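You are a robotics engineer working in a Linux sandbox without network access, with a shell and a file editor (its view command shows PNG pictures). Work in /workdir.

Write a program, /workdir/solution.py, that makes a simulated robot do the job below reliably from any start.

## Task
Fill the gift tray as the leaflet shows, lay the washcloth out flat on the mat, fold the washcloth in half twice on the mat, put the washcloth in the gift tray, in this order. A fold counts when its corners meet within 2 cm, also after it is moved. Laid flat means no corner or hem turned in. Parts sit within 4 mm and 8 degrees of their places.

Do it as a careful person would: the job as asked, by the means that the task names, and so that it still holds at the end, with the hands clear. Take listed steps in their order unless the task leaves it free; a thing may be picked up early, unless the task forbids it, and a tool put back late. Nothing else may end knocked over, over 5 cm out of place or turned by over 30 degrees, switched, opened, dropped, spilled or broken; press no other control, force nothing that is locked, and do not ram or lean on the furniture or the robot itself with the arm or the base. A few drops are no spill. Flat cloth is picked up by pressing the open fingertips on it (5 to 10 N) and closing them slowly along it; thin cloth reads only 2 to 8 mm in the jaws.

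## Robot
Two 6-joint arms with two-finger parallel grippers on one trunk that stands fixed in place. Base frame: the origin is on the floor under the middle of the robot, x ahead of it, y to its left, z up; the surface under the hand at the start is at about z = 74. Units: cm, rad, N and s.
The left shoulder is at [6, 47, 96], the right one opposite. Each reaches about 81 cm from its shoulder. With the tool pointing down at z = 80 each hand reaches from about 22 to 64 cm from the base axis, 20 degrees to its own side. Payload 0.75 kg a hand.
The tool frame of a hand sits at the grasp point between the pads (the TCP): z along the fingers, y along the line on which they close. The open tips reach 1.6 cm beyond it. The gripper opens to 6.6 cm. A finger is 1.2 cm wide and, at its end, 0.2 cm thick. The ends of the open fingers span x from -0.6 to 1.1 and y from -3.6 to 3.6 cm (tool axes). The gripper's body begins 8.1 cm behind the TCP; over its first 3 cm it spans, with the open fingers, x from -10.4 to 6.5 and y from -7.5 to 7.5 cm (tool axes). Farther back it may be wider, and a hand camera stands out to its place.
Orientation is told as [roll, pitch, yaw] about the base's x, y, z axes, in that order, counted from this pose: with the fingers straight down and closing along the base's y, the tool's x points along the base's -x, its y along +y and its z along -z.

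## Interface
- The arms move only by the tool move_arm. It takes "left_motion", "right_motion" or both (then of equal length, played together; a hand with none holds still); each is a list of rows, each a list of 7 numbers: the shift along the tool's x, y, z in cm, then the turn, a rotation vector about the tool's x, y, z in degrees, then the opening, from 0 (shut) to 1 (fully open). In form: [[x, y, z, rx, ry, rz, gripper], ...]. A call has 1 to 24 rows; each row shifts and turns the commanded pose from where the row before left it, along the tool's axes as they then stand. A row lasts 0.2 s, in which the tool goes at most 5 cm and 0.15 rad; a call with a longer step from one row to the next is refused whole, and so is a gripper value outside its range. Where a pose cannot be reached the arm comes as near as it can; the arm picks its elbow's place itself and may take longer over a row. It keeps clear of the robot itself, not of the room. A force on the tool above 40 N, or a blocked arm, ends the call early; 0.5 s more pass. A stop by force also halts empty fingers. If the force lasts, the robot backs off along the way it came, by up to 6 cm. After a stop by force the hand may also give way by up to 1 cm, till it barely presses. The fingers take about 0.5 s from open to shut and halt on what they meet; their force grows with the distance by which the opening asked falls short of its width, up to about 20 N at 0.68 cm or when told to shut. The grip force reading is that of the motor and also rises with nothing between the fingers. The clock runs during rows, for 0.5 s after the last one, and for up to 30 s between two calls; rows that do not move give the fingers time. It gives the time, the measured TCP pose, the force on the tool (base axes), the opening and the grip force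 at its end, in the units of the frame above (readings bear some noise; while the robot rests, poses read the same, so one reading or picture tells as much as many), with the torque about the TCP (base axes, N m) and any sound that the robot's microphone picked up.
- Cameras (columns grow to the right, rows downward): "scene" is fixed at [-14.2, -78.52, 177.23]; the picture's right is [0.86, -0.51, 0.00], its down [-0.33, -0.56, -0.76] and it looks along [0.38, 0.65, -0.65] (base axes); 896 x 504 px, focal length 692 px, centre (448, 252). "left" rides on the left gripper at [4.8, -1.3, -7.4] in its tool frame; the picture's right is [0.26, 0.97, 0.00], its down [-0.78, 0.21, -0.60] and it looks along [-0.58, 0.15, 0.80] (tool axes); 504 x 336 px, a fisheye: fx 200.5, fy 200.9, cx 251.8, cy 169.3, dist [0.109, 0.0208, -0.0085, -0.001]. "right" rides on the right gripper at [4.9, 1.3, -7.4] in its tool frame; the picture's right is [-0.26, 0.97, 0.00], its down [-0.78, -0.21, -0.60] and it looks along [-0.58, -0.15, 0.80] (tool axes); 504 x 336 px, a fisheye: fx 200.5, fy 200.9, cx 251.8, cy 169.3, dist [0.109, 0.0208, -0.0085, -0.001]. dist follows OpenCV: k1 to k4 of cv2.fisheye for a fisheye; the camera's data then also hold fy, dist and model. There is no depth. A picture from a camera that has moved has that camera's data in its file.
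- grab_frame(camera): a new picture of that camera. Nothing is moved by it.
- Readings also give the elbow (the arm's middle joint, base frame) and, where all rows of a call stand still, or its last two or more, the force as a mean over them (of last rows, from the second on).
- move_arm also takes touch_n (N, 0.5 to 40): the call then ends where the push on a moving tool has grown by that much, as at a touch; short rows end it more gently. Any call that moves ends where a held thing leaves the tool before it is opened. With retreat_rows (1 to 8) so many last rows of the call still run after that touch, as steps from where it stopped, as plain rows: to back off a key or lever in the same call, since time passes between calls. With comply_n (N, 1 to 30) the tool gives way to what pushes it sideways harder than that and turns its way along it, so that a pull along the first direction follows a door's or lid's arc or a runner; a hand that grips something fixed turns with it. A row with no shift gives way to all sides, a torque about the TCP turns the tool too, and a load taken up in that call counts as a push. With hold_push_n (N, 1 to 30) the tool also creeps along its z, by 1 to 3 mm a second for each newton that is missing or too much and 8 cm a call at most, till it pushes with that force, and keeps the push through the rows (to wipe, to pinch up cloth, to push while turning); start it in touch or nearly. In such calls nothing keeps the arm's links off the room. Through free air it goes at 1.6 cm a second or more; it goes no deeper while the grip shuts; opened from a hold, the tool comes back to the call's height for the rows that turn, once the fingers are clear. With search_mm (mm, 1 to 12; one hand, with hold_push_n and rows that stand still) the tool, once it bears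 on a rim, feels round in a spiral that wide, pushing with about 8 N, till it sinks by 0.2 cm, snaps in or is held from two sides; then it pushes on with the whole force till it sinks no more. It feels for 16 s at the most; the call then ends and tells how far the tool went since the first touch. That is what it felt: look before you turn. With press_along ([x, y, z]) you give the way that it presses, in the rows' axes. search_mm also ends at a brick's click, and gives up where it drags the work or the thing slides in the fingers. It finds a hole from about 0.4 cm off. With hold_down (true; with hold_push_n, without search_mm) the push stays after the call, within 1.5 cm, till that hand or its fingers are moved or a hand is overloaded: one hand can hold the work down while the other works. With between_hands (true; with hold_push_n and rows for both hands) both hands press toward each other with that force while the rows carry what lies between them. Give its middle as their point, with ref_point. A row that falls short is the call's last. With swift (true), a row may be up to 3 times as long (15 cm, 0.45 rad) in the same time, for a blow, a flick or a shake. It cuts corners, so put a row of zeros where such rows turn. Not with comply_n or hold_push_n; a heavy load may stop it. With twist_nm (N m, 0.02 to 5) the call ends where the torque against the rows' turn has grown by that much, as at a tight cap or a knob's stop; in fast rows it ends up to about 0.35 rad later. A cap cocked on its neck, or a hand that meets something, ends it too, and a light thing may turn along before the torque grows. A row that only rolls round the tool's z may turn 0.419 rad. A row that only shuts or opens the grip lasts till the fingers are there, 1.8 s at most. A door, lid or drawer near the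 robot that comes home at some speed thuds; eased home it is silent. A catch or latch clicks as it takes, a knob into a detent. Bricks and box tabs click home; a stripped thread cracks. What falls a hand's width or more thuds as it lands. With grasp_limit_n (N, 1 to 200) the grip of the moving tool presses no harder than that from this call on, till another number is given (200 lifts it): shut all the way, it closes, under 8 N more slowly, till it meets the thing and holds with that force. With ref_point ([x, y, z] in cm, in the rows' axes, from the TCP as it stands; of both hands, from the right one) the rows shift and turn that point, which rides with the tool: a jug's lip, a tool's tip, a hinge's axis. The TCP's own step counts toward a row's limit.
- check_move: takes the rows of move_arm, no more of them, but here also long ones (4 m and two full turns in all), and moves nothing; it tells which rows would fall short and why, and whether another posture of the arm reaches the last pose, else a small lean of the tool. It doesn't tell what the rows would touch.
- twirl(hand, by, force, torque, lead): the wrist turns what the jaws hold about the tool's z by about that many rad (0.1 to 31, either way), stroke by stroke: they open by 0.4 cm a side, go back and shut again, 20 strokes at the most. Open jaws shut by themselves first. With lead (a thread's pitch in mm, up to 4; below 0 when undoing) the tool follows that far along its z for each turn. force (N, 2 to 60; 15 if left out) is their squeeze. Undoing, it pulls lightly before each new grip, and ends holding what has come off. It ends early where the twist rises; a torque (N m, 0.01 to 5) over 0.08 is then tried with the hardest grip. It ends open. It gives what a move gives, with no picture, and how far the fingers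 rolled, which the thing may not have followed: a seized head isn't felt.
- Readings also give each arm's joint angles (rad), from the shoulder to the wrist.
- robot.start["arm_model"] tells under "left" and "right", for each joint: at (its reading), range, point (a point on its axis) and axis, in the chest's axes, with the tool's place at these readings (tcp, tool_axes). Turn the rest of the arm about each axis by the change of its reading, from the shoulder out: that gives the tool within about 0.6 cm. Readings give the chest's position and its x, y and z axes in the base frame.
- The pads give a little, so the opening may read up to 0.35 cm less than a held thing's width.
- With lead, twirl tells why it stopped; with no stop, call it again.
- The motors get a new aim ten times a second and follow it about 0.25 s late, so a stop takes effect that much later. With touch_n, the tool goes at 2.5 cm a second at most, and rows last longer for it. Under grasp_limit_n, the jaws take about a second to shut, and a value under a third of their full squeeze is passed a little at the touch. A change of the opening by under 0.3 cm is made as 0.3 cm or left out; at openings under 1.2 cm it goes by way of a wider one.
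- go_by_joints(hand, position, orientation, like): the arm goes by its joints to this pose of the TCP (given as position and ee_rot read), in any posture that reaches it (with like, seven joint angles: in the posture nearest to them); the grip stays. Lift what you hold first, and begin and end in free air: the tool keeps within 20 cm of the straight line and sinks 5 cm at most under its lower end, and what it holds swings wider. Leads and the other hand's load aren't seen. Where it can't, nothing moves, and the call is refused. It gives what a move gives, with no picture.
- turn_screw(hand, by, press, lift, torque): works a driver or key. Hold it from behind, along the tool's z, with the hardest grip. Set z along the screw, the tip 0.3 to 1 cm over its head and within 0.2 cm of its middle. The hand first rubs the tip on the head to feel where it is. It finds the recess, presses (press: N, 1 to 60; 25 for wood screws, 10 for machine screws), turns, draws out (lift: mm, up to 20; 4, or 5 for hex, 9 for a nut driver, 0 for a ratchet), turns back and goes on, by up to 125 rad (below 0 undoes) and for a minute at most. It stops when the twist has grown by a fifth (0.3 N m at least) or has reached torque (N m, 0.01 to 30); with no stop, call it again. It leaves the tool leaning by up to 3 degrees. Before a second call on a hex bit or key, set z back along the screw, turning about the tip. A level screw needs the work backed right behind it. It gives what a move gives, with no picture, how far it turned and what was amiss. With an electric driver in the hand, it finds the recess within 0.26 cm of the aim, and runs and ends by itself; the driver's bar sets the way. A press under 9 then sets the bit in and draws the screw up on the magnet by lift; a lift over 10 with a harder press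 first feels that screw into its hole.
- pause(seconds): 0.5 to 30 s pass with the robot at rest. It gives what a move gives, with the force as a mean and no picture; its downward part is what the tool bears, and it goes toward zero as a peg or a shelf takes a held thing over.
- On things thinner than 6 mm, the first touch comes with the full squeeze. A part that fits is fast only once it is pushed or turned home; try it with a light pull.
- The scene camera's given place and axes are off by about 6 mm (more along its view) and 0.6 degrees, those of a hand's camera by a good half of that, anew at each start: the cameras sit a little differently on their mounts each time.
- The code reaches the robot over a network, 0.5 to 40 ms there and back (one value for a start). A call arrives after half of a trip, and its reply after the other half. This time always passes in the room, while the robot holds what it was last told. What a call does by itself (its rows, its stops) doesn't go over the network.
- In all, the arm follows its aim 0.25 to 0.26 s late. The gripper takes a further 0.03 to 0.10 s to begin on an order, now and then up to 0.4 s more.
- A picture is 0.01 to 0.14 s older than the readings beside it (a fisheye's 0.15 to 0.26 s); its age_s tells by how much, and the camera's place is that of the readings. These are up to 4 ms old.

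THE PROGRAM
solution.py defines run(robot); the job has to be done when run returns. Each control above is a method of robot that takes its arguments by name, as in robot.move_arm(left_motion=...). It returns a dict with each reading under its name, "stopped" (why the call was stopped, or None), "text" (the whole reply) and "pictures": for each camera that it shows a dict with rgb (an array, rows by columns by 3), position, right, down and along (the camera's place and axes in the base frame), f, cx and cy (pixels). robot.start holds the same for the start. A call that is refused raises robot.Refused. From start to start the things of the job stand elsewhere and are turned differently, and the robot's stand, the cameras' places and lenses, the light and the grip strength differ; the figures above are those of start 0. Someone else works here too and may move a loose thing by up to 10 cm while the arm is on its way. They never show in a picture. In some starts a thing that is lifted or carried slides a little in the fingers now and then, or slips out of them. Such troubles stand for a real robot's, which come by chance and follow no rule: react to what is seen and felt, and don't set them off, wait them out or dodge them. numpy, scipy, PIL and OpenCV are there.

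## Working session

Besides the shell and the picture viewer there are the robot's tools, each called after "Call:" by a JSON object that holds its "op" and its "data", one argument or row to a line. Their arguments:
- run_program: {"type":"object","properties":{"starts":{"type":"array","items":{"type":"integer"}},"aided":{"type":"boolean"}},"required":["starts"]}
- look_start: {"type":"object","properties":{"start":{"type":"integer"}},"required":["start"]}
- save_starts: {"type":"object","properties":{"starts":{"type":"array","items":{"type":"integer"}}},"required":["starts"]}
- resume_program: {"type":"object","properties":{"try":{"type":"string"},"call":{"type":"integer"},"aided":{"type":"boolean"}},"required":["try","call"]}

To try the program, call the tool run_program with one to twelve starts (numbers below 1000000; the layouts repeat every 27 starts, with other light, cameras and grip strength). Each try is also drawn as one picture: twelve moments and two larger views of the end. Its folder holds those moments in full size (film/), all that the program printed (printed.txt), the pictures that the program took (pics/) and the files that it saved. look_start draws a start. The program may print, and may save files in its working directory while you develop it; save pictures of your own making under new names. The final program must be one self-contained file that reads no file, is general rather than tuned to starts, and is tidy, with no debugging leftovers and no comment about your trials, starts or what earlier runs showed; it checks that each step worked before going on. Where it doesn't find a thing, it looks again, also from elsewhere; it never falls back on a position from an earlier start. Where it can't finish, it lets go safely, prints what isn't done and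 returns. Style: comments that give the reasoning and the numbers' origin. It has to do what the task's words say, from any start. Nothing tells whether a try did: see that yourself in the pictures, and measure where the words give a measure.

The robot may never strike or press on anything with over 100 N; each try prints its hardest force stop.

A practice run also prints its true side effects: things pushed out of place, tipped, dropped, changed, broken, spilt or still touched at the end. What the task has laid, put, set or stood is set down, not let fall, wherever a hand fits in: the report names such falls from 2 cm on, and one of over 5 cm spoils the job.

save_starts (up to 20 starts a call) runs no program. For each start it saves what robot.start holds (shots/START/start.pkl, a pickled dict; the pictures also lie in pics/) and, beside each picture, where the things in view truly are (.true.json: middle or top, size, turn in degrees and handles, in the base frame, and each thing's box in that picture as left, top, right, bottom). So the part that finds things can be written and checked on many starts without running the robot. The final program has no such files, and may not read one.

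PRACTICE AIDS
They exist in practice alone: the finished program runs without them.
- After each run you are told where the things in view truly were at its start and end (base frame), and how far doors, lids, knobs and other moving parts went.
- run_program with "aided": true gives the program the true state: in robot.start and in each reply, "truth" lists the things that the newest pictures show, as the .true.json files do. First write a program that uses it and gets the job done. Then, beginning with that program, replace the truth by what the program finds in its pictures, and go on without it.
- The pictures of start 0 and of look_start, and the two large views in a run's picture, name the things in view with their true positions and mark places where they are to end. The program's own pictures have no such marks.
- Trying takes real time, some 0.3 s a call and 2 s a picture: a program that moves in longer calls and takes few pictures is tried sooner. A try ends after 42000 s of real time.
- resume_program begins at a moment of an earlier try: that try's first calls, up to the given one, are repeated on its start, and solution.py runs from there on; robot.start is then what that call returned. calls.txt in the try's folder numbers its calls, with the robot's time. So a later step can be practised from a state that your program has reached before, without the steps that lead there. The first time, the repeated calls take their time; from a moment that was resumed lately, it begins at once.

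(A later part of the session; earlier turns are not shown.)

```bash
cd /workdir; cat src/e_bench.py
```

```text
# ---------------------------------------------------------------------------
# Looking for things, moving among them, taking them and setting them down
# ---------------------------------------------------------------------------

def hand_solids(width, margin):
    """Fingers and body of a hand; the camera stands out at the body's front."""
    return finger_solids(width, margin) + [
        box_solid((-10.4 - margin, -7.5 - margin, -25), (6.5 + margin, 7.5 + margin, -8.1 + margin)),
        box_solid((2, -3.5, -12), (7.0 + margin, 3.5, -6.5 + margin))]


def inside(points, solids):
    return np.any([(points @ solid[:, :3].T <= solid[:, 3]).all(-1) for solid in solids], axis=0)


def backed(M, distance):
    return M @ pose((0, 0, -distance))


class Grip:
    """A way to hold a thing: a point between the fingertips in its frame, the
    direction (yaw) in which the jaws close, what they then read and how far they open
    before, and a tilt about the line of closing."""

    def __init__(self, point, closing, width, opening, tilt=0.0):
        R = rot(np.radians(tilt) * heading(closing)) @ spin(closing - 90) @ DOWN_AXES
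        self.tool = pose(point - R @ TIPS, R)
        self.width, self.opening, self.cost = width, opening, 0.0


# For each shape, best first: the height of the fingertips above its foot, the
# direction of closing, its width there and the opening. In its place the insert
# stands 1.1 cm above the rim, and the gifts have neighbours along x, but for the
# soap, which has the card along y. The tips end 1.3 cm or more above the insert.
GRIPS = {INSERT: [(2.2, 90, 5.8, 6.6)], REST: [(0.9, 90, 3.2, 5.0)],
         CARD: [(3.4, 90, 0.25, 3.0), (4.6, 0, 6.0, 6.6)], SOAP: [(2.9, 0, 6.0, 6.6), (2.9, 90, 2.2, 4.2)],
         CANDLE: [(2.9, 90, 4.2, 6.2)], BOTTLE: [(3.3, 90, 3.2, 5.2)], BALM: [(3.6, 90, 1.7, 3.8)]}


def grips(shape, places):
    """The grips with level jaws and fingers from above at all of a thing's places,
    the most upright first. Past 50 degrees the hand's body would touch the table."""
    # An insert that has fallen among the gifts may have to be taken off its middle.
    offsets = (0, 4, -4) if shape is INSERT and places[0][2, 3] > MAT_TOP + 0.25 else (0,)
    kinds, found = [(pose((x, 0, height)), *kind) for x in offsets for height, *kind in GRIPS[shape]], []
    if shape is SOAP:   # lying flat, it can also be taken by its top and its foot
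        kinds.append((pose(shape.middle, rot([0, np.pi / 2, 0])), 0, shape.size[2], 6.2))
    elif not shape.period and min(map(lean_of, places)) > 45:   # a drum may have rolled up to a wall
        height, closing, width, _ = GRIPS[shape][0]
        kinds += [(pose((0, 0, height + along)), closing, width, width + 0.9) for along in (0, -1.3, 1.3, -2.2)]
    for rank, (frame, closing, width, opening) in enumerate(kinds):
        # On a thing that lies, the tips reach past its middle as far as the table allows.
        room = (places[0] @ frame)[2, 3] - apply(places[0], shape.points)[:, 2].min()
        for flip, tilt in itertools.product((0, 180), range(-90, 91, 5)):
            grip = Grip(np.zeros(3), closing + flip, width, opening, tilt)
            lean = lean_of(places[0] @ frame @ grip.tool)
            bite = min(0.9, room - 0.15 - np.sin(np.radians(lean))) * (lean_of(places[0]) > 45)
            grip.tool = frame @ backed(grip.tool, -max(0.0, bite))
            tools = [place @ grip.tool for place in places]
            grip.cost = max(map(lean_of, tools)) / 10 + 10 * rank
            if all(M[2, 2] < 0 and lean_of(M) <= 51 and abs(M[2, 1]) < 0.4 for M in tools):
                found.append(grip)
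    return sorted(found, key=lambda grip: grip.cost)


# The arm strays by 2 to 3 mm even on a short way, and the seats leave 1.5 to 2 mm
# in all. So a part comes in tilted and short of its seat: its low side dips in,
# meets the far wall and draws the light tray along, till the high side drops in too.
# The slopes along x and y (degrees) are about two thirds of those that would jam.
ENTRY_SLOPES = {INSERT: (3, 4.5), CARD: (6, 12), SOAP: (7, 7), CANDLE: (10, 10), BOTTLE: (13, 13), BALM: (18, 18)}
ENTRY_SHORT, ENTRY_PAST = 0.28, 0.2


class Entry:
    """A sweep of a part over its seat in a level direction, in the axes of the seat's rim."""

    def __init__(self, shape, way, across_first=True):
        self.way = np.sign(way) if shape.period else unit(way)
        self.slope = np.radians(ENTRY_SLOPES[shape]) * self.way[:2]
        self.start = -ENTRY_SHORT * self.way
        dips = np.abs(self.slope) * shape.size[:2] / 2
        # A block goes in along one axis, is levelled that way, and then goes along the other.
        # Going across first, its long sides guide it; going across last, they square the tray to it.
        axes = np.eye(3)[[1, 0] if across_first else [0, 1]]
        self.legs = list(self.way * axes) if shape.period else [self.way]
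        self.last_shares = axes[1, :2]
        # The height of the foot's middle when it lands, and of its high side above that at the end.
        self.landing, self.dip = (dips[0] - dips[1], dips @ self.last_shares) if shape.period else (0.0, norm(dips))
        # Between the legs, the foot's height and the shares of its slopes.
        self.between = (-self.landing, (1, 1)) if across_first else (-self.dip, self.last_shares)
        self.clearance = dips[0] if shape.period else self.dip
        self.push = self.way if across_first else self.legs[-1]

    def at(self, place, z, shares=(1, 1)):
        return pose(place * (1, 1, 0) + UP * z, rot(np.cross(UP, np.r_[self.slope * shares, 0])))


# The share of a thing's edge points that a true fit has at least, where it is not 0.45.
LEAST_SHARE = {TRAY: 0.3, CARD: 0.3, INSERT: 0.55}


class Bench(Body):
    """The robot with what it knows of its table."""

    def __init__(self, robot):
        super().__init__(robot)
        self.things = {shape: Thing(shape) for shape in (TRAY, INSERT, REST, CARD, SOAP, CANDLE, BOTTLE, BALM)}
        self.mat = None
        self.cloth_points = np.zeros((0, 3))

    def known(self, *but):
        return [thing for thing in self.things.values() if thing.offset is not None and thing not in but]

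    def load(self, arm):
        return [thing for thing in self.known() if thing.rides_on(arm)]

    def busy(self, arm):
        """Whether a hand holds a thing, or up to four layers of cloth."""
        return bool(self.load(arm)) or (arm.opening == 0 and 0.12 < arm.width < 1.5)

    def floor(self, point):
        on_mat = np.abs(apply(inv(self.mat), point)[:2]).max() < MAT_HALF
        return MAT_TOP if on_mat else TABLE

    def other(self, arm):
        return self.right if arm is self.left else self.left

    def nearest(self, point):
        return self.left if point[1] > 0 else self.right

    # ---- moving

    def obstacles(self, *but):
        return np.vstack([np.zeros((0, 3))] + [thing.points for thing in self.known(*but)])

    @staticmethod
    def clashes(M, solids, points):
        """Whether solids in the tool frame would hold any of the points at the pose M."""
        return inside(apply(inv(M), points[norm(points - M[:3, 3]) < 22]), solids).any()

    def solids(self, arm, width, margin):
        """The hand and a box round each thing that it carries, in the tool frame."""
        solids = hand_solids(width, margin)
        for thing in self.load(arm):
            to_thing = inv(thing.pose) @ arm.tool
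            box = box_solid(thing.shape.low - margin, thing.shape.high + margin)
            solids.append(np.c_[box[:, :3] @ to_thing[:3, :3], box[:, 3] - box[:, :3] @ to_thing[:3, 3]])
        return solids

    def move(self, arm, *path, **options):
        arrived = super().move(arm, *path, **options)
        self.check_hold(arm)
        return arrived

    def travel(self, arm, goal, opening=None, speed=25.0):
        """Goes up, across and down to a pose. A load goes no higher than it takes to
        clear the things on the way: what slips from a low hand does not fall far."""
        self.make_way(self.other(arm), goal)
        load, start = self.load(arm), arm.tool
        solids = self.solids(arm, max(arm.width, opening or 0), 0.8)
        points = np.vstack([self.obstacles(*load), self.cloth_points])
        lowest = min(start[2, 3], goal[2, 3]) if load else TABLE + 12
        path = None
        for z in lowest + np.arange(0, 24):
            ends = [M if z <= M[2, 3] else arm.leaning(raised(M, z - M[2, 3])) for M in (start, goal)]
            joints = [arm.solve(M, WRIST_REACH + 0.7) for M in ends]
            if any(q is None for q in joints):
                continue
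            path = [M for M, plain in zip(ends, (start, goal)) if M is not plain] + [goal]
            way = [pose(ends[0][:3, 3] + share * (ends[1] - ends[0])[:3, 3],
                        arm.true(joints[0] + share * (joints[1] - joints[0]))[:3, :3])
                   for share in np.linspace(0, 1, 24)[1:-1]]
            # Under way the arm sags by up to 1.5 cm more than where it comes to rest.
            sags = [min(1.5, *(norm((M - end)[:2, 3]) / 3 for end in ends)) for M in way]
            if not any(self.clashes(raised(M, -sag), solids, points) or arm.meets_plate(M) for M, sag in zip(way, sags)):
                break
        if path is None:
            raise Lost(f"the {arm.name} hand has no way to {goal[:3, 3].round()}")
        if not self.move(arm, *path, speed=speed, opening=opening):
            raise Lost(f"the {arm.name} hand was stopped on its way")

    def parking(self, arm):
        return arm.reaching((30, arm.side * 38, 102), -arm.side * 50, 10)

    def rise(self, arm):
        """Lifts a low hand straight up, clear of all that stands on the table."""
        above = arm.leaning(raised(arm.tool, TABLE + 13 - arm.tool[2, 3]))
        if arm.tool[2, 3] < TABLE + 11.5 and arm.can(above):
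            self.move(arm, above)

    def make_way(self, arm, goal):
        """Parks an empty hand if it is within 32 cm of where the other one is going."""
        near = arm.side * (arm.tool[1, 3] - goal[1, 3]) < 32
        if near and not self.busy(arm) and norm(arm.tool[:3, 3] - self.parking(arm)[:3, 3]) > 3:
            self.rise(arm)
            self.move(arm, self.parking(arm), speed=25)

    # ---- looking

    def area(self):
        """The table within reach; it ends 2.4 cm before the mat, and 70 cm either side of its middle."""
        x, y = self.mat[:2, 3]
        return (x - MAT_HALF - 1.4, max(-72, y - 66)), (68, min(60, y + 66))

    def survey(self, turn=0.0):
        """Pictures of the whole table from three distances a side. A loaded hand stays."""
        arms = [arm for arm in self.arms if not self.busy(arm)]
        views = [self.look(arm) for arm in self.arms if arm not in arms]
        for arm in arms:
            self.rise(arm)
        for x, z, tilt in ((26, 103, 0), (37, 104, 4), (45, 102, 16)):
            paths = {arm: [arm.reaching((x, arm.side * (31 - turn / 3), z), -arm.side * turn, tilt)] for arm in arms}
            self.move_both(paths, 25, {arm: FULL_OPEN for arm in arms})
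            views += [self.look(arm) for arm in arms]
        return views

    def views_of(self, arm, point, distance):
        """Pictures of a place from two sides, for depth."""
        views = []
        for turn, ahead in ((-35, 0), (35, 14)):
            M = arm.viewing(point, distance, arm.azimuth(point) + turn, 0, ahead)
            if M is not None:
                aside = shifted(M, heading(arm.azimuth(point) + 90) * turn * distance / 130)
                self.travel(arm, aside if arm.can(aside) else M, FULL_OPEN)
                views.append(self.look(arm))
        return views

    def spot(self, thing, views, area, fallen=False):
        """Searches pictures for a thing; True if it is there."""
        floors = [TABLE + 0.25]
        insert = self.things[INSERT]
        if thing.shape in POCKETS and insert.carrier is self.things[TRAY]:
            floors += [insert.pose[2, 3] + INSERT_TOP - depth for depth in (0, POCKET_DEPTH)]
        if thing.shape is CARD:
            floors.append(TABLE + 0.9)   # in its rest
        riders = [other for other in self.known() if other.rides_on(thing)]
        last, seat = None if thing.offset is None else thing.pose, None
        host = self.things[TRAY] if thing is insert else insert
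        if thing.shape in SEATS and last is not None and host.rides_on(self.things[TRAY]) | (thing is insert):
            seat = host.pose @ SEATS[thing.shape]
            seat = seat if norm((seat - last)[:2, 3]) < 3 else None
        M = search(thing.shape, views, self.known(thing, *riders), area, floors, last, seat, fallen)
        if M is None:
            return False
        if thing.offset is not None and thing.shape.period < 360 and M[2, 2] > 0.9:
            # Of the turns that look alike, the one nearest to the last known is meant.
            change = yaw_of(thing.pose) - yaw_of(M)
            M = M @ upright(0, 0, 0, change - (wrap(change, 180) if thing.shape.period else 0))
        support = self.support(thing, M)
        if lean_of(M) > 60:   # the pictures tell the height of a lying thing less well than its floor does
            floor = support.pose[2, 3] + TRAY_FLOOR if support else self.floor(M[:3, 3])
            M = raised(M, max(0.0, floor - apply(M, thing.shape.points)[:, 2].min()))
        thing.settle(M, support)
        if thing.shape is TRAY and insert.seated:
            any(self.refit(insert, view) for view in views)
        return True

    def support(self, thing, M):
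        """The thing that another one stands in, if any."""
        for shape in (INSERT, REST, TRAY) if thing.shape in POCKETS else (TRAY,) if thing.shape is INSERT else ():
            host = self.things[shape]
            if host.offset is not None and (np.abs(apply(inv(host.pose), M[:3, 3])[:2]) < shape.size[:2] / 2).all():
                return host
        return None

    def around(self, place):
        low, high = self.area()
        return np.maximum(place[:2] - 16, low), np.minimum(place[:2] + 16, high)

    def find(self, thing, places=(), fallen=False):
        """Looks for a thing round its last place, or closely at other likely places,
        and then over the whole table, twice. Returns the pictures that show it."""
        spots = [] if thing.offset is None else [(thing.middle, 30), (thing.middle, 19)]
        for place, distance in spots + [(place, 19) for place in places]:
            place = np.r_[place[:2], TABLE + 2]
            arm = self.nearest(place)
            if self.busy(arm):   # the other hand looks across, from well away
                arm, distance = self.other(arm), distance + 22
            views = self.views_of(arm, place, distance)
            if views and self.spot(thing, views, self.around(place), fallen):
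                return views
        for turn in (0, 60):
            views = self.survey(turn)
            if self.spot(thing, views, self.area(), fallen):
                return views
        raise Trouble(f"the {thing.name} was not found")

    def refit(self, thing, view, swivels=()):
        """Corrects a thing's pose by a close picture; False if it is not about there.
        A held thing is also tried as if it had swivelled in the jaws by so many degrees."""
        if thing.shape is CARD and isinstance(thing.carrier, Thing):
            thing = thing.carrier   # seen from above, a standing card is a mere line
        held = isinstance(thing.carrier, Arm)
        spread, axes = (HELD, view.tool) if held else (ASKEW if 5 < lean_of(thing.pose) < 85 else RESTING, None)
        reaches = (5.0, 11.0, 25.0)
        if thing.shape is TRAY:
            # From close by its pale, parallel edges are mistaken for one another, and
            # the pictures that found it are better. This one only confirms them.
            spread, reaches = np.array(RESTING) / 25, (3.5,)
        fits = []
        while len(fits) < len(reaches) and not any(fit[1] > 0.75 for fit in fits):
            fits.append(fit_shape(thing.shape, thing.pose, [view], self.known(thing), reaches[len(fits)], spread, axes))
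        M, share, count = max(fits, key=lambda fit: fit[1])
        for swivel in swivels:
            guess = view.tool @ pose(R=rot([0, np.radians(swivel), 0])) @ thing.offset
            fit = fit_shape(thing.shape, guess, [view], self.known(thing), 14.0, spread, axes)
            if fit[1] > share + 0.08:
                M, share, count = fit
        say("refit", thing.name, "held" * held, to_six(inv(thing.pose) @ M) * [1, 1, 1, 57, 57, 57], round(share, 2), count)
        if share < LEAST_SHARE.get(thing.shape, 0.45) or count < 20:
            return False
        if thing.shape is INSERT and thing.seated:
            # The insert is a close fit in the tray and far easier to see, so it places both.
            tray = M @ inv(BAY)
            thing.carrier.settle(upright(*tray[:2, 3], M[2, 3] - TRAY_FLOOR, yaw_of(tray)), None)
        else:
            thing.settle(M, thing.carrier)
        return True

    # ---- taking and setting down

    def riders(self, thing):
        return [other for other in self.known() if other.rides_on(thing)]

    def top(self, thing):
        return max(other.points[:, 2].max() for other in [thing] + self.riders(thing))

    def best_grip(self, arm, thing, *places):
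        """The cheapest grip that suits all the places, or None. Leaning costs, and so
        does a wrist near the end of its roll, which leaves no room to correct."""
        points, best = self.obstacles(thing, *self.riders(thing)), None
        for grip in grips(thing.shape, places):
            tools = [place @ grip.tool for place in places]
            if best and grip.cost >= best.cost:
                break
            if not all(arm.can(M, backed(M, 4)) for M in tools):
                continue
            if any(self.clashes(M, hand_solids(grip.opening if M is tools[0] else grip.width + 0.8, 0.1), points)
                   for M in tools):
                continue
            roll = max(map(arm.roll, tools))
            grip.cost += roll / 10 + 10 * max(0.0, roll - EASY_ROLL)
            if not best or grip.cost < best.cost:
                best = grip
        return best

    def check_hold(self, arm):
        """Raises Lost if the thing in a hand has slipped out: the jaws have closed."""
        for thing in self.load(arm):
            if thing.carrier is arm and arm.width < 0.5 * thing.held_width:
                thing.settle(thing.pose, None)
                raise Lost(f"the {thing.name} slipped out of the {arm.name} hand")

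    def close_on(self, arm, thing, grip, limit=200):
        """Brings the jaws round a thing and shuts them. Returns the tool's target."""
        depth = self.top(thing) - apply(thing.pose @ grip.tool, TIPS)[2]
        self.travel(arm, arm.leaning(backed(thing.pose @ grip.tool, depth + 2.5)), grip.opening)
        # The last look comes as late as it can, for the thing may have been moved.
        if not self.refit(thing, self.look(arm)):
            raise Lost(f"the {thing.name} is no longer where it was")
        target = thing.pose @ grip.tool
        self.move(arm, backed(target, depth + 0.7), speed=10)
        self.creep(arm, backed(target, depth + 0.5), TIPS, 0.15, 2)
        arrived = self.move(arm, target, speed=3, free=False, touch_n=20)
        # Too deep a grip would bring the fingertips down on the rim of the thing's seat, or into it.
        excess = (inv(target) @ arm.tool)[2, 3]
        if arrived and (excess > 0.22 or excess < -0.4 and norm(arm.force) < 5):
            say("excess", excess)
            self.move(arm, backed(target, 0.6 * excess), speed=3, free=False, touch_n=20)
        say("take", thing.name, apply(inv(target), apply(arm.tool, TIPS)) - TIPS, arm.force)
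        if (inv(target) @ arm.tool)[2, 3] > -0.6:
            self.grip(arm, 0, limit)
            say("width", arm.width)
            # The pads give by up to 0.35 cm.
            if max(grip.width - 0.5, grip.width / 3) < arm.width < grip.width + 0.25:
                return target
            self.grip(arm, grip.opening)
        self.move(arm, backed(target, depth + 2.0), speed=10)
        raise Lost(f"the {arm.name} hand missed the {thing.name}")

    def take(self, arm, thing, goal):
        """Grips a thing so that it can be set down at the goal, and lifts it clear."""
        grip = self.best_grip(arm, thing, thing.pose, goal)
        if grip is None:
            raise Lost(f"the {arm.name} hand has no grip on the {thing.name}")
        target = self.close_on(arm, thing, grip)
        # A thing that stands in a seat must leave it straight up.
        lift = 2.4 if thing.carrier in (self.things[REST], self.things[INSERT]) else 1.5
        # Closing centres the thing between the pads, and squares it to them.
        slide = (inv(arm.tool) @ target)[:3, 3] * (1, 0, 1)
        thing.origin, thing.held_width = thing.pose, arm.width
        thing.settle(arm.tool @ pose(slide) @ inv(grip.tool), arm)
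        self.move(arm, raised(target, lift), speed=8)

    def let_go(self, arm, thing, carrier):
        """Opens the jaws by no more than neighbours allow, and backs off."""
        thing.settle(thing.pose, carrier)
        self.grip(arm, min(arm.width + 1.4, FULL_OPEN))
        self.move(arm, arm.leaning(backed(arm.tool, self.top(thing) - apply(arm.tool, TIPS)[2] + 2.5)), speed=12)

    def hover(self, arm, thing, goal):
        """Carries a thing to a pose and sees how it now sits in the jaws."""
        self.travel(arm, goal @ inv(thing.offset), speed=18)
        view = self.look(arm)
        self.check_hold(arm)
        self.refit(thing, view)
        return view

    def set_down(self, arm, thing, goal):
        self.hover(arm, thing, raised(goal, 1.5))
        self.move(arm, raised(goal, -0.25) @ inv(thing.offset), speed=6, free=False)
        say("set down", thing.name, to_six(inv(goal) @ thing.pose), arm.force)
        self.let_go(arm, thing, None)
        thing.settle(shifted(goal, (thing.pose - goal)[:3, 3] * (1, 1, 0)), None)

    def lookout(self, arm, thing, host, mouth):
        """A place near a seat's mouth from where the held thing leaves edges of the
        host in view, both lengthwise and across. Near and low places are preferred."""
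        solids, points = self.solids(arm, arm.width, 0.6), self.obstacles(thing)
        stand_in, choices = Thing(thing.shape), [(0.0, (0, 0, 7))]
        for offset in itertools.product((0, -5, 5), (4, -4, 10), (2.5, 7)):
            stand_in.settle(mouth @ pose(offset), None)
            M = stand_in.pose @ inv(thing.offset)
            if arm.can(M) and not self.clashes(M, solids, points):
                edges = visible_edges(host.shape, host.pose, arm.view.moved_to(M), self.known(host, thing) + [stand_in])
                shown = min(45, *np.abs(edges[:, 3:5]).sum(0))
                choices.append((shown - norm(offset) / 2 - 2 * offset[2], offset))
        return mouth @ pose(max(choices)[1])

    def entries(self, arm, thing, host, mouth):
        """The sweeps that the arm can make without touching the parts nearby. It
        strays most along its reach, so those that go that way come first."""
        inward = host.pose[:3, :3].T @ heading(arm.azimuth(mouth[:3, 3]) + 180) * (1, 1, 0)
        solids, points, found = hand_solids(arm.width, 0.15), self.obstacles(thing), []
        for turn in (0, 180, 90, 270):
            way = spin(turn) @ inward
            if thing.shape is INSERT:
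                way[1] = 1.0   # toward the end wall, not the small stops
            entry = Entry(thing.shape, way, thing.shape is not INSERT or thing.sweeps % 2 == 0)
            tools = [mouth @ M @ inv(thing.offset) for M in (entry.at(entry.start, 1.0), entry.at(0.4 * entry.way, -0.5))]
            if arm.can(*tools) and not any(self.clashes(M, solids, points) for M in tools):
                found.append(entry)
        return found

    def sweep(self, arm, thing, mouth, entry, depth):
        """Works a held part into its seat; True if it went all the way down."""
        def go(place, z, shares, speed=1.5):
            self.move(arm, mouth @ entry.at(place, z, shares) @ inv(thing.offset), speed=speed, free=False)
            say("sweep", np.r_[place[:2], z], to_six(inv(mouth) @ thing.pose) * [1, 1, 1, 57, 57, 57], arm.force)
            return (inv(mouth) @ thing.pose)[:3, 3]

        above = mouth @ entry.at(entry.start, entry.clearance + 0.5) @ inv(thing.offset)
        self.travel(arm, raised(above, 0.7), speed=12)
        self.move(arm, above, speed=4)
        self.creep(arm, above, thing.offset[:3, 3], 0.15, 2)
        say("way", entry.way)
        # The arm gives by 1 cm to 8 N, and a part that hangs by one end swivels in the jaws
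        # from 5 N on. So the aim lies only 3 mm below the part, and runs ahead of it
        # till friction is overcome.
        aim, shares = entry.start, (1, 1)
        foot = go(aim, entry.landing - 0.3, shares, 2)
        rim = max(0.0, foot[2] - entry.landing)
        for leg in entry.legs:
            if leg is not entry.legs[0]:
                foot = go(aim + 0.2 * entry.legs[0], rim + entry.between[0] - 0.25, entry.between[1])
                aim, shares = foot + 0.1 * entry.legs[0], entry.last_shares
            for lead in (0.3, 0.7, 1.1):
                aim = aim + leg * (ENTRY_PAST + lead - aim @ leg)
                foot = go(aim, max(foot[2] - 0.25, -0.7), shares)
                if foot @ leg > ENTRY_PAST - 0.05:
                    break
        # It keeps pushing on, tilted, till the high side is well below the rim.
        for z in (0.55, 0.85):
            aim = aim + 0.25 * entry.push
            foot = go(aim, rim - entry.dip - z, shares)
            if foot[2] < rim - entry.dip - 0.25:
                foot = go(foot, min(foot[2] - 0.3, -1.1), (0, 0), 2)
                return go(foot, -depth - 0.4, (0, 0), 3)[2] < rim + 0.45 - depth
        return False

    def tap(self, arm, card, mouth):
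        """Pictures do not tell how far the card stands out of the jaws, and it slides under a
        push. So it is touched down on the wood between its slot and the soap's pocket."""
        place = mouth @ pose((0, -0.82, 0))
        self.travel(arm, raised(place, 1.2) @ inv(card.offset), speed=12)
        self.move(arm, raised(place, -0.45) @ inv(card.offset), speed=3, free=False)
        say("tap", to_six(inv(place) @ card.pose) * [1, 1, 1, 57, 57, 57], arm.force)
        card.settle(raised(card.pose, (mouth - card.pose)[2, 3]), arm)

    def fit_in(self, arm, thing, host, seat, depth, tries):
        """Puts a held thing into its seat (a pose in the host), so deep below a rim.
        False if it would not go in; it is then still held."""
        def mouth():
            return host.pose @ raised(seat, depth)

        for _ in range(tries):
            view = self.hover(arm, thing, self.lookout(arm, thing, host, mouth()))
            if not self.refit(host, view):
                self.find(self.things[TRAY])
                self.refit(host, self.hover(arm, thing, self.lookout(arm, thing, host, mouth())))
            entries = self.entries(arm, thing, host, mouth())
            if not entries:
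                break
            if thing.shape is CARD:
                self.tap(arm, thing, mouth())
            # Each try takes another way; the insert takes each in both orders of its legs.
            entry = entries[thing.sweeps // (2 if thing.shape is INSERT else 1) % len(entries)]
            thing.sweeps += 1
            if self.sweep(arm, thing, mouth(), entry, depth):
                # The tray has come along: the seat is where the part is.
                tray = self.things[TRAY]
                tray.settle(shifted(tray.pose, (thing.pose - host.pose @ seat)[:3, 3] * (1, 1, 0)), None)
                self.let_go(arm, thing, host)
                thing.settle(host.pose @ seat, host)
                return True
            # It may have swivelled, so it comes out with room to spare and is looked at.
            height = mouth()[2, 3] + 1.0 + thing.shape.size[0] / 10 - thing.pose[2, 3]
            self.move(arm, arm.leaning(raised(arm.tool, height)), speed=6)
            self.refit(thing, self.look(arm), (-10, 10, -20, 20, -30, 30))
        return False

    def persist(self, thing, step, tries=8):
        """Runs a step on a thing; after a failed grasp it finds the thing and starts over."""
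        for _ in range(tries):
            try:
                return step()
            except MISHAPS as reason:
                self.report(reason)
                # Jaws that have shut over a pocket would grip it from inside as they open.
                for arm in self.arms:
                    if not self.busy(arm):
                        self.rise(arm)
                # It may have been moved along with what it stands in.
                tray, rest = self.things[TRAY], self.things[REST]
                if thing.rides_on(tray):
                    self.find(tray)
                sought = rest if thing.rides_on(rest) else thing
                if not isinstance(sought.carrier, Arm):
                    views = self.find(sought, fallen=True)
                    # What has fallen may have knocked the gifts over.
                    for gift in self.known(sought, *(self.things[shape] for shape in (TRAY, INSERT, REST, CARD))):
                        if gift.carrier in (tray, None) and norm(gift.middle - sought.middle) < 18:
                            self.spot(gift, views, self.around(gift.middle), fallen=True)
        raise Trouble(f"the {thing.name} could not be handled")
```

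```bash
cd /workdir; cat src/f_tray.py
```

```text
# ---------------------------------------------------------------------------
# Filling the tray
# ---------------------------------------------------------------------------

GIFTS = (SOAP, CANDLE, BOTTLE, BALM)
CLOTH_PLACE = np.array([0.0, -3.3, TRAY_FLOOR])   # the middle of the tray's free part


class Packer(Bench):
    """Steps 1 to 5 of the leaflet."""

    def __init__(self, robot):
        super().__init__(robot)
        self.rest_home = None   # where the card rest stood, once it has been moved

    def take_stock(self):
        """Calibrates the arms, and finds all the rigid things and the room that the cloth takes."""
        self.mat, views = calibrate(self)
        views = self.survey() + views
        low, high = self.area()
        tray, rest, card = (self.things[shape] for shape in (TRAY, REST, CARD))
        for shape in (TRAY, INSERT) + GIFTS:
            if not self.spot(self.things[shape], views, (low, high)):
                # From afar a bright picture may wash a gift out against the tray's floor.
                self.find(self.things[shape], apply(tray.pose, [(0, -5, 0), (0, 5, 0)]) if shape in GIFTS else ())
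        # The tray looks the same from both ends, but the gifts leave the insert's bay free.
        if np.mean([apply(inv(tray.pose), self.things[shape].middle)[1] for shape in GIFTS]) > 0:
            places = {shape: self.things[shape].pose for shape in GIFTS}
            tray.settle(tray.pose @ upright(0, 0, 0, 180), None)
            for shape, place in places.items():
                self.things[shape].settle(place, self.things[shape].carrier)
        for shape in GIFTS:
            self.face(self.things[shape], yaw_of(tray.pose))
        # The rest is of the tray's wood, so it is sought beside the tray.
        if not self.spot(rest, views, ((low[0], tray.points[:, 1].max() + 2), high)):
            self.find(rest)
        # The card stands 0.8 cm above the rest's foot, with its print (its -y) to the front.
        self.face(rest, -90)
        card.settle(rest.pose @ pose((0, 0, 0.8)), rest)
        self.cloth_points = cloth_hull(views, (low, high))

    @staticmethod
    def face(thing, yaw):
        """Of the turns of a standing thing that look alike, takes the nearest to a yaw."""
        if thing.pose[2, 2] > 0.9:
            change = yaw - yaw_of(thing.pose)
            turn = change - (wrap(change, thing.shape.period) if thing.shape.period else 0)
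            thing.settle(thing.pose @ upright(0, 0, 0, turn), thing.carrier)

    def tray_shift(self):
        """The least shift that takes the tray off the mat, leaves a hand room between the mat
        and the gifts, and brings all that is to be done in the tray within easy reach, but
        takes it no nearer to the leaflet behind the mat."""
        tray, arm = self.things[TRAY].pose, self.right
        outline = apply(tray, TRAY.edges(None)[::3, :3])
        work = apply(tray, [(-8.3, 10.2, 0), (8.3, 10.2, 0), (-5, -8, 0), (5, -8, 0)])

        def depth_behind_mat(points):
            return points[np.abs(points[:, 1] - self.mat[1, 3]) < 36, 0].max(initial=0)

        def off_mat(points):
            return np.abs(apply(inv(self.mat), points)[:, :2]).max(1).min() - MAT_HALF

        def cost(shift):
            reach = norm((work + shift - arm.shoulder)[:, :2])
            faults = [2.5 - off_mat(outline + shift), 9 - off_mat(work[:2] + shift),
                      28 - reach.min(), reach.max() - 55, 27 - (work + shift)[:, 0].min(),
                      depth_behind_mat(outline + shift) - max(56, depth_behind_mat(outline)),
                      *np.minimum(self.area()[0], outline.min(0)[:2]) - (outline + shift).min(0)[:2]]
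            return norm(shift) + 10 * np.maximum(faults, 0).sum()

        return min(level_grid((-14, -28), (12, 8), 1.0, 0.0).reshape(-1, 3), key=cost)

    def clear_mat(self):
        """Draws the tray aside by its wall, if it is in the way or out of reach."""
        tray, arm = self.things[TRAY], self.right
        shift = self.tray_shift()
        say("tray shift", shift)
        if norm(shift) < 1.5:
            return
        shift = shift + unit(shift)   # the arm trails, and the tray may turn a little
        points, way = self.obstacles(tray), tray.pose[:3, :3].T @ unit(shift)
        choices = []
        for *point, dx, dy, _ in polyline(rectangle(0, 0, 20.6, 27.0, TRAY_RIM - 1.2), 0.5):
            beside_stop = abs(point[1] - 6.9) < 2
            if beside_stop or min(10.3 - abs(point[0]), 13.5 - abs(point[1]), key=lambda gap: gap < 0.1) < 2:
                continue
            for flip in (90, 270):
                grip = Grip(np.array(point), bearing((dx, dy)) + flip, 0.6, 2.6)
                M = tray.pose @ grip.tool
                # Drawn along a line through its middle, the tray does not turn.
                cost = abs(np.cross(point, way)[2]) + 3 * (point @ way < 0) + abs(wrap(yaw_of(M) - 180)) / 200
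                choices.append((cost, len(choices), grip, M))
        for _, _, grip, M in sorted(choices):
            if arm.can(M, backed(M, 4), shifted(M, shift)) and not self.clashes(M, hand_solids(grip.opening, 0.3), points):
                break
        else:
            raise Trouble("the tray cannot be drawn off the mat")
        self.drag(arm, tray, grip, shift)
        if norm(self.tray_shift()) > 2.5:
            raise Lost("the tray is not yet clear of the mat")

    def drag(self, arm, thing, grip, shift, limit=200):
        """Draws a thing, with what it stands in, over the table."""
        target = self.close_on(arm, thing, grip, limit)
        self.move(arm, shifted(target, shift), speed=6, free=False)
        base = thing.carrier or thing
        base.settle(shifted(base.pose, (arm.tool - target)[:3, 3] * (1, 1, 0)), None)
        self.let_go(arm, thing, thing.carrier)
        self.find(base)

    def shoving(self, thing, place, way, gap):
        """The pose in which both fingertips are about to push a block across its length:
        in the insert's widest pocket, or else behind it. They lean so that the hand stays on
        the side away from the robot's plate."""
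        wall = (*POCKETS[SOAP], 0) if thing.shape is INSERT else (0, 0, 0)
        wall = apply(place, wall) + way * (1.15 if thing.shape is INSERT else -thing.shape.size[1] / 2)
        outward = way * np.sign(way[0])
        point = wall - way * (0.65 + gap) + UP * (thing.shape.size[2] - 0.9)
        return self.left.hand(point, bearing(outward), 20, bearing(-outward), TIPS)

    def shove(self, thing, goal):
        arm = self.left
        way = thing.pose[:3, 1] * np.sign(thing.pose[:3, 1] @ (goal - thing.pose)[:3, 3])
        self.travel(arm, raised(self.shoving(thing, thing.pose, way, 0.5), 4), 3.6)
        if not self.refit(thing, self.look(arm)):
            raise Lost(f"the {thing.name} is no longer where it was")
        way = thing.pose[:3, 1] * np.sign(thing.pose[:3, 1] @ way)
        start, end = self.shoving(thing, thing.pose, way, 0.5), shifted(thing.pose, (goal - thing.pose)[:3, 3] @ way * way)
        self.move(arm, raised(start, 1.6), speed=8)
        self.creep(arm, raised(start, 1.4), TIPS, 0.15, 2)
        # Fingers that land on the block's top draw it along by friction.
        self.move(arm, start, speed=2, free=False, touch_n=9)
        self.move(arm, raised(self.shoving(thing, end, way, -0.4), min(0.5, arm.tool[2, 3] - start[2, 3])), speed=5, free=False)
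        self.move(arm, shifted(arm.tool, -0.4 * way), shifted(arm.tool, 5 * UP - 0.4 * way), speed=10)
        thing.settle(end, None)
        self.find(thing)

    def free_at(self, thing, place, margin):
        """Whether a thing would stand there wholly on the table, with so much room round it."""
        points = np.vstack([self.obstacles(thing, *self.riders(thing)), self.cloth_points])
        own = apply(place, thing.shape.points[::7])
        return own[:, 0].min() > self.area()[0][0] and cdist(own[:, :2], points[:, :2]).min() > margin

    def meeting_place(self, arm, thing, stance, next_grip):
        """A free place between the arms where one of them can set a thing down in a
        stance, so that both this grip and the next are easy; None if there is none."""
        def stretch(spot):
            return max(norm(spot - side.shoulder[:2]) for side in self.arms) + 8 / (spot[0] - 26)

        found = []
        for x, y in sorted(itertools.product(range(30, 47, 4), range(-16, 9, 4)), key=stretch):
            for turn in (0, 30, -30, 60, -60, 90, -90, 120, -120, 150, -150, 180):
                place = upright(x, y, self.floor((x, y, 0)), yaw_of(thing.pose) + turn) @ stance
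                first = self.free_at(thing, place, 3.5) and self.best_grip(arm, thing, thing.pose, place)
                second = first and next_grip(place)
                if second:
                    found.append((first.cost + second.cost + abs(turn) / 300, len(found), place))
                    if found[-1][0] < 0.8:
                        return place
            if len(found) > 5:
                break
        return min(found)[2] if found else None

    def carry(self, arm, thing, goal):
        if thing.carrier is not arm:
            self.take(arm, thing, goal)
        self.set_down(arm, thing, goal)

    def within_reach(self, thing, place, outward):
        """Moves a place away from the robot till the left hand could grip a thing
        there from above, and a little more, since a pushed thing falls short."""
        grip = Grip(UP * GRIPS[thing.shape][0][0], 90, 0, 0).tool
        for step in np.arange(0, 12, 0.5):
            M = shifted(place, outward * (step - 0.8))
            if any(self.left.can(M @ upright(0, 0, 0, turn) @ grip) for turn in (0, 180)):
                break
        return shifted(place, outward * step)

    def off_plate(self, thing):
        """Gets the insert or the rest out from beside the plate, where no hand can close on it."""
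        arm, outward = self.left, thing.pose[:3, 1] * np.sign(thing.pose[0, 1])
        place = self.within_reach(thing, shifted(thing.pose, outward * 1.5), outward)
        if thing.shape is REST:
            # There is no room for the fingers behind it, but its card can be held. The grip is
            # gentle and low, or the rest would tip, and by the faces as soon as they are in reach.
            card, shift = self.things[CARD], (place - thing.pose)[:3, 3]
            options = [Grip(UP * 2.7, closing + flip, width, opening, tilt) for _, closing, width, opening in GRIPS[CARD]
                       for tilt in (0, 15, -15, 25, -25) for flip in (0, 180)]
            for grip in options:
                M = card.pose @ grip.tool
                if arm.can(shifted(M, -0.7 * outward), backed(M, 7), shifted(M, shift)):
                    return self.drag(arm, card, grip, shift, 8)
            raise Trouble("the card rest cannot be reached")
        grip = self.best_grip(arm, thing, place)
        in_the_way = self.clashes(self.shoving(thing, place, outward, 0), hand_solids(3.6, 1.5), self.obstacles(thing))
        if in_the_way or not (self.free_at(thing, place, 1.5) and grip and grip.cost < 2.5):
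            self.persist(self.things[REST], lambda: self.bring(CARD))
        if not self.best_grip(arm, thing, thing.pose):
            self.shove(thing, place)

    def stand_up(self, thing):
        """Stands a fallen gift up. The hand has to lean by 45 degrees before and after,
        so a gift that lies among other things is first laid down in the open."""
        def erect(place):
            middle = apply(place, thing.shape.middle)
            turn = rot(unit(np.cross(place[:3, 2], UP)) * np.arccos(place[2, 2]))
            return pose((*middle[:2], self.floor(middle)), turn @ place[:3, :3])

        def next_grip(place):
            return self.best_grip(self.right, thing, place, erect(place))

        if thing.carrier is not None or not next_grip(thing.pose):
            stance = max(thing.shape.stances, key=lambda M: abs(M[2, :3] @ thing.pose[2, :3]))
            if stance[2, :3] @ thing.pose[2, :3] < 0:   # it lies on the opposite side
                stance = stance @ upright(0, 0, 0, 180)
            arms = [arm for arm in (self.right, self.left) if self.best_grip(arm, thing, thing.pose)]
            place = self.meeting_place(arms[0], thing, stance, next_grip) if arms else None
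            if place is None:
                raise Lost(f"the fallen {thing.name} cannot be gripped")
            self.carry(arms[0], thing, place)
            self.find(thing)
        self.carry(self.right, thing, erect(thing.pose))
        self.find(thing)

    def bring(self, shape):
        """Passes a part on till the right hand can take it straight to its seat.
        The card cannot stand alone, so it comes in its rest."""
        thing, goal = self.things[shape], self.things[TRAY].pose @ BAY
        goal = goal if shape is INSERT else goal @ SEATS[shape]
        load = thing.carrier if thing.carrier is self.things[REST] else thing
        if shape in GIFTS and lean_of(thing.pose) > 60 and thing.carrier not in self.arms:
            self.stand_up(thing)

        def last_grip(place):
            return self.best_grip(self.right, thing, place @ inv(load.pose) @ thing.pose, goal)

        if not shape.period and thing.carrier not in self.arms:
            # A drum can be gripped from any side, and may have landed close beside another thing.
            sides = (thing.pose @ upright(0, 0, 0, turn) for turn in (0, 90, 45, -45, 20, -20, 70, -70))
            thing.settle(next(filter(last_grip, sides), thing.pose), thing.carrier)
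        grip = thing.carrier is self.right or last_grip(load.pose)
        if grip is True or grip and grip.cost < 3.5:
            return
        if load.shape is REST and self.rest_home is None:
            self.rest_home = load.pose
        for _ in range(3 if load.shape in (INSERT, REST) and load.carrier is None else 0):
            if load.pose[0, 3] < 33 and not any(self.best_grip(arm, load, load.pose) for arm in self.arms):
                self.off_plate(load)
        for arm in [load.carrier] if load.carrier in self.arms else self.arms:
            place = self.best_grip(arm, load, load.pose) and self.meeting_place(arm, load, np.eye(4), last_grip)
            if place is not None:
                return self.carry(arm, load, place)
        raise Lost(f"the {thing.name} cannot be brought within reach")

    def seated(self, shape, views):
        """Whether pictures show a part level, down in its seat and within 3 mm of its middle.
        The insert may have drawn the tray along; there is no other place within 1.2 cm
        where it could lie on the tray's floor."""
        thing, host = self.things[shape], self.things[TRAY if shape is INSERT else INSERT]
        seat = host.pose @ SEATS[shape]
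        M, share, _ = max((fit_shape(shape, seat, views, self.known(thing), reach, (0.5, 0.5, 0.3, 0.03, 0.03, 0.1))
                           for reach in (5.0, 12.0)), key=lambda fit: fit[1])
        miss = to_six(inv(seat) @ M)
        say("seated", shape.name, miss * [1, 1, 1, 57, 57, 57], round(share, 2))
        return (share > LEAST_SHARE.get(shape, 0.4) and norm(miss[:2]) < (1.2 if shape is INSERT else 0.3)
                and abs(miss[2]) < 0.45 and norm(miss[3:]) < np.radians(6))

    def pack(self, shape):
        """Takes a part with the right hand and puts it into its seat."""
        arm, thing, tray = self.right, self.things[shape], self.things[TRAY]
        host = tray if shape is INSERT else self.things[INSERT]
        for gift in (self.things[gift] for gift in GIFTS if shape is INSERT):
            # A gift that was knocked over may lie in the insert's bay.
            if lean_of(gift.pose) > 60 and gift.carrier is tray and apply(inv(tray.pose), gift.points)[:, 1].max() > 6.5:
                self.persist(gift, lambda: self.stand_up(gift))
        self.bring(shape)
        if thing.carrier is not arm:
            if shape is INSERT:
                self.find(tray)   # once it is held, the insert hides most of the tray
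            self.take(arm, thing, host.pose @ SEATS[shape])
        depth, tries = (TRAY_RIM - TRAY_FLOOR, 1) if shape is INSERT else (POCKET_DEPTH, 8 if shape is CARD else 4)
        if not self.fit_in(arm, thing, host, SEATS[shape], depth, tries):
            if shape is not CARD:   # the card cannot stand by itself
                self.set_down(arm, thing, thing.origin)
            raise Lost(f"the {thing.name} would not go into the {host.name}")
        # From above, a leaning part looks much like an upright one, so it is seen from the side too.
        views = [self.look(arm)]
        for side in (-8, 8):
            aside = arm.leaning(shifted(arm.tool, side * host.pose[:3, 1] + 2 * UP))
            if len(views) < 2 and arm.can(aside):
                self.travel(arm, aside)
                views.append(self.look(arm))
        for again in (False, True):
            if again:
                views = self.views_of(arm, thing.middle, 22)
            if host is not tray and views:
                self.refit(host, views[0])
            thing.seated = bool(views) and self.seated(shape, views)
            if thing.seated:
                self.refit(self.things[INSERT], views[0])
                return
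        raise Lost(f"the {thing.name} is not in its seat")

    def return_rest(self):
        """Puts the rest back where it stood; the last bit toward the plate it is pushed."""
        rest, home = self.things[REST], self.rest_home
        if home is not None and norm((rest.pose - home)[:2, 3]) > 6.5:
            outward = home[:3, 1] * np.sign(home[0, 1])
            self.carry(self.left, rest, self.within_reach(rest, home, outward))
        if home is not None and norm((rest.pose - home)[:2, 3]) > 2.5:
            self.shove(rest, home)

    def fill_tray(self):
        things = self.things
        self.persist(things[TRAY], self.clear_mat)
        for shape in (INSERT, CARD, SOAP):
            self.persist(things[shape], lambda: self.pack(shape))
        # The round gifts are one step of the leaflet, so one that is hemmed in may wait for the others.
        for last, shape in itertools.product((False, True), (CANDLE, BOTTLE, BALM)):
            try:
                if not things[shape].seated:
                    self.persist(things[shape], lambda: self.pack(shape), 8 if last else 4)
            except Trouble:
                if last or any(map(self.busy, self.arms)):
                    raise
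        self.persist(things[REST], self.return_rest)
```

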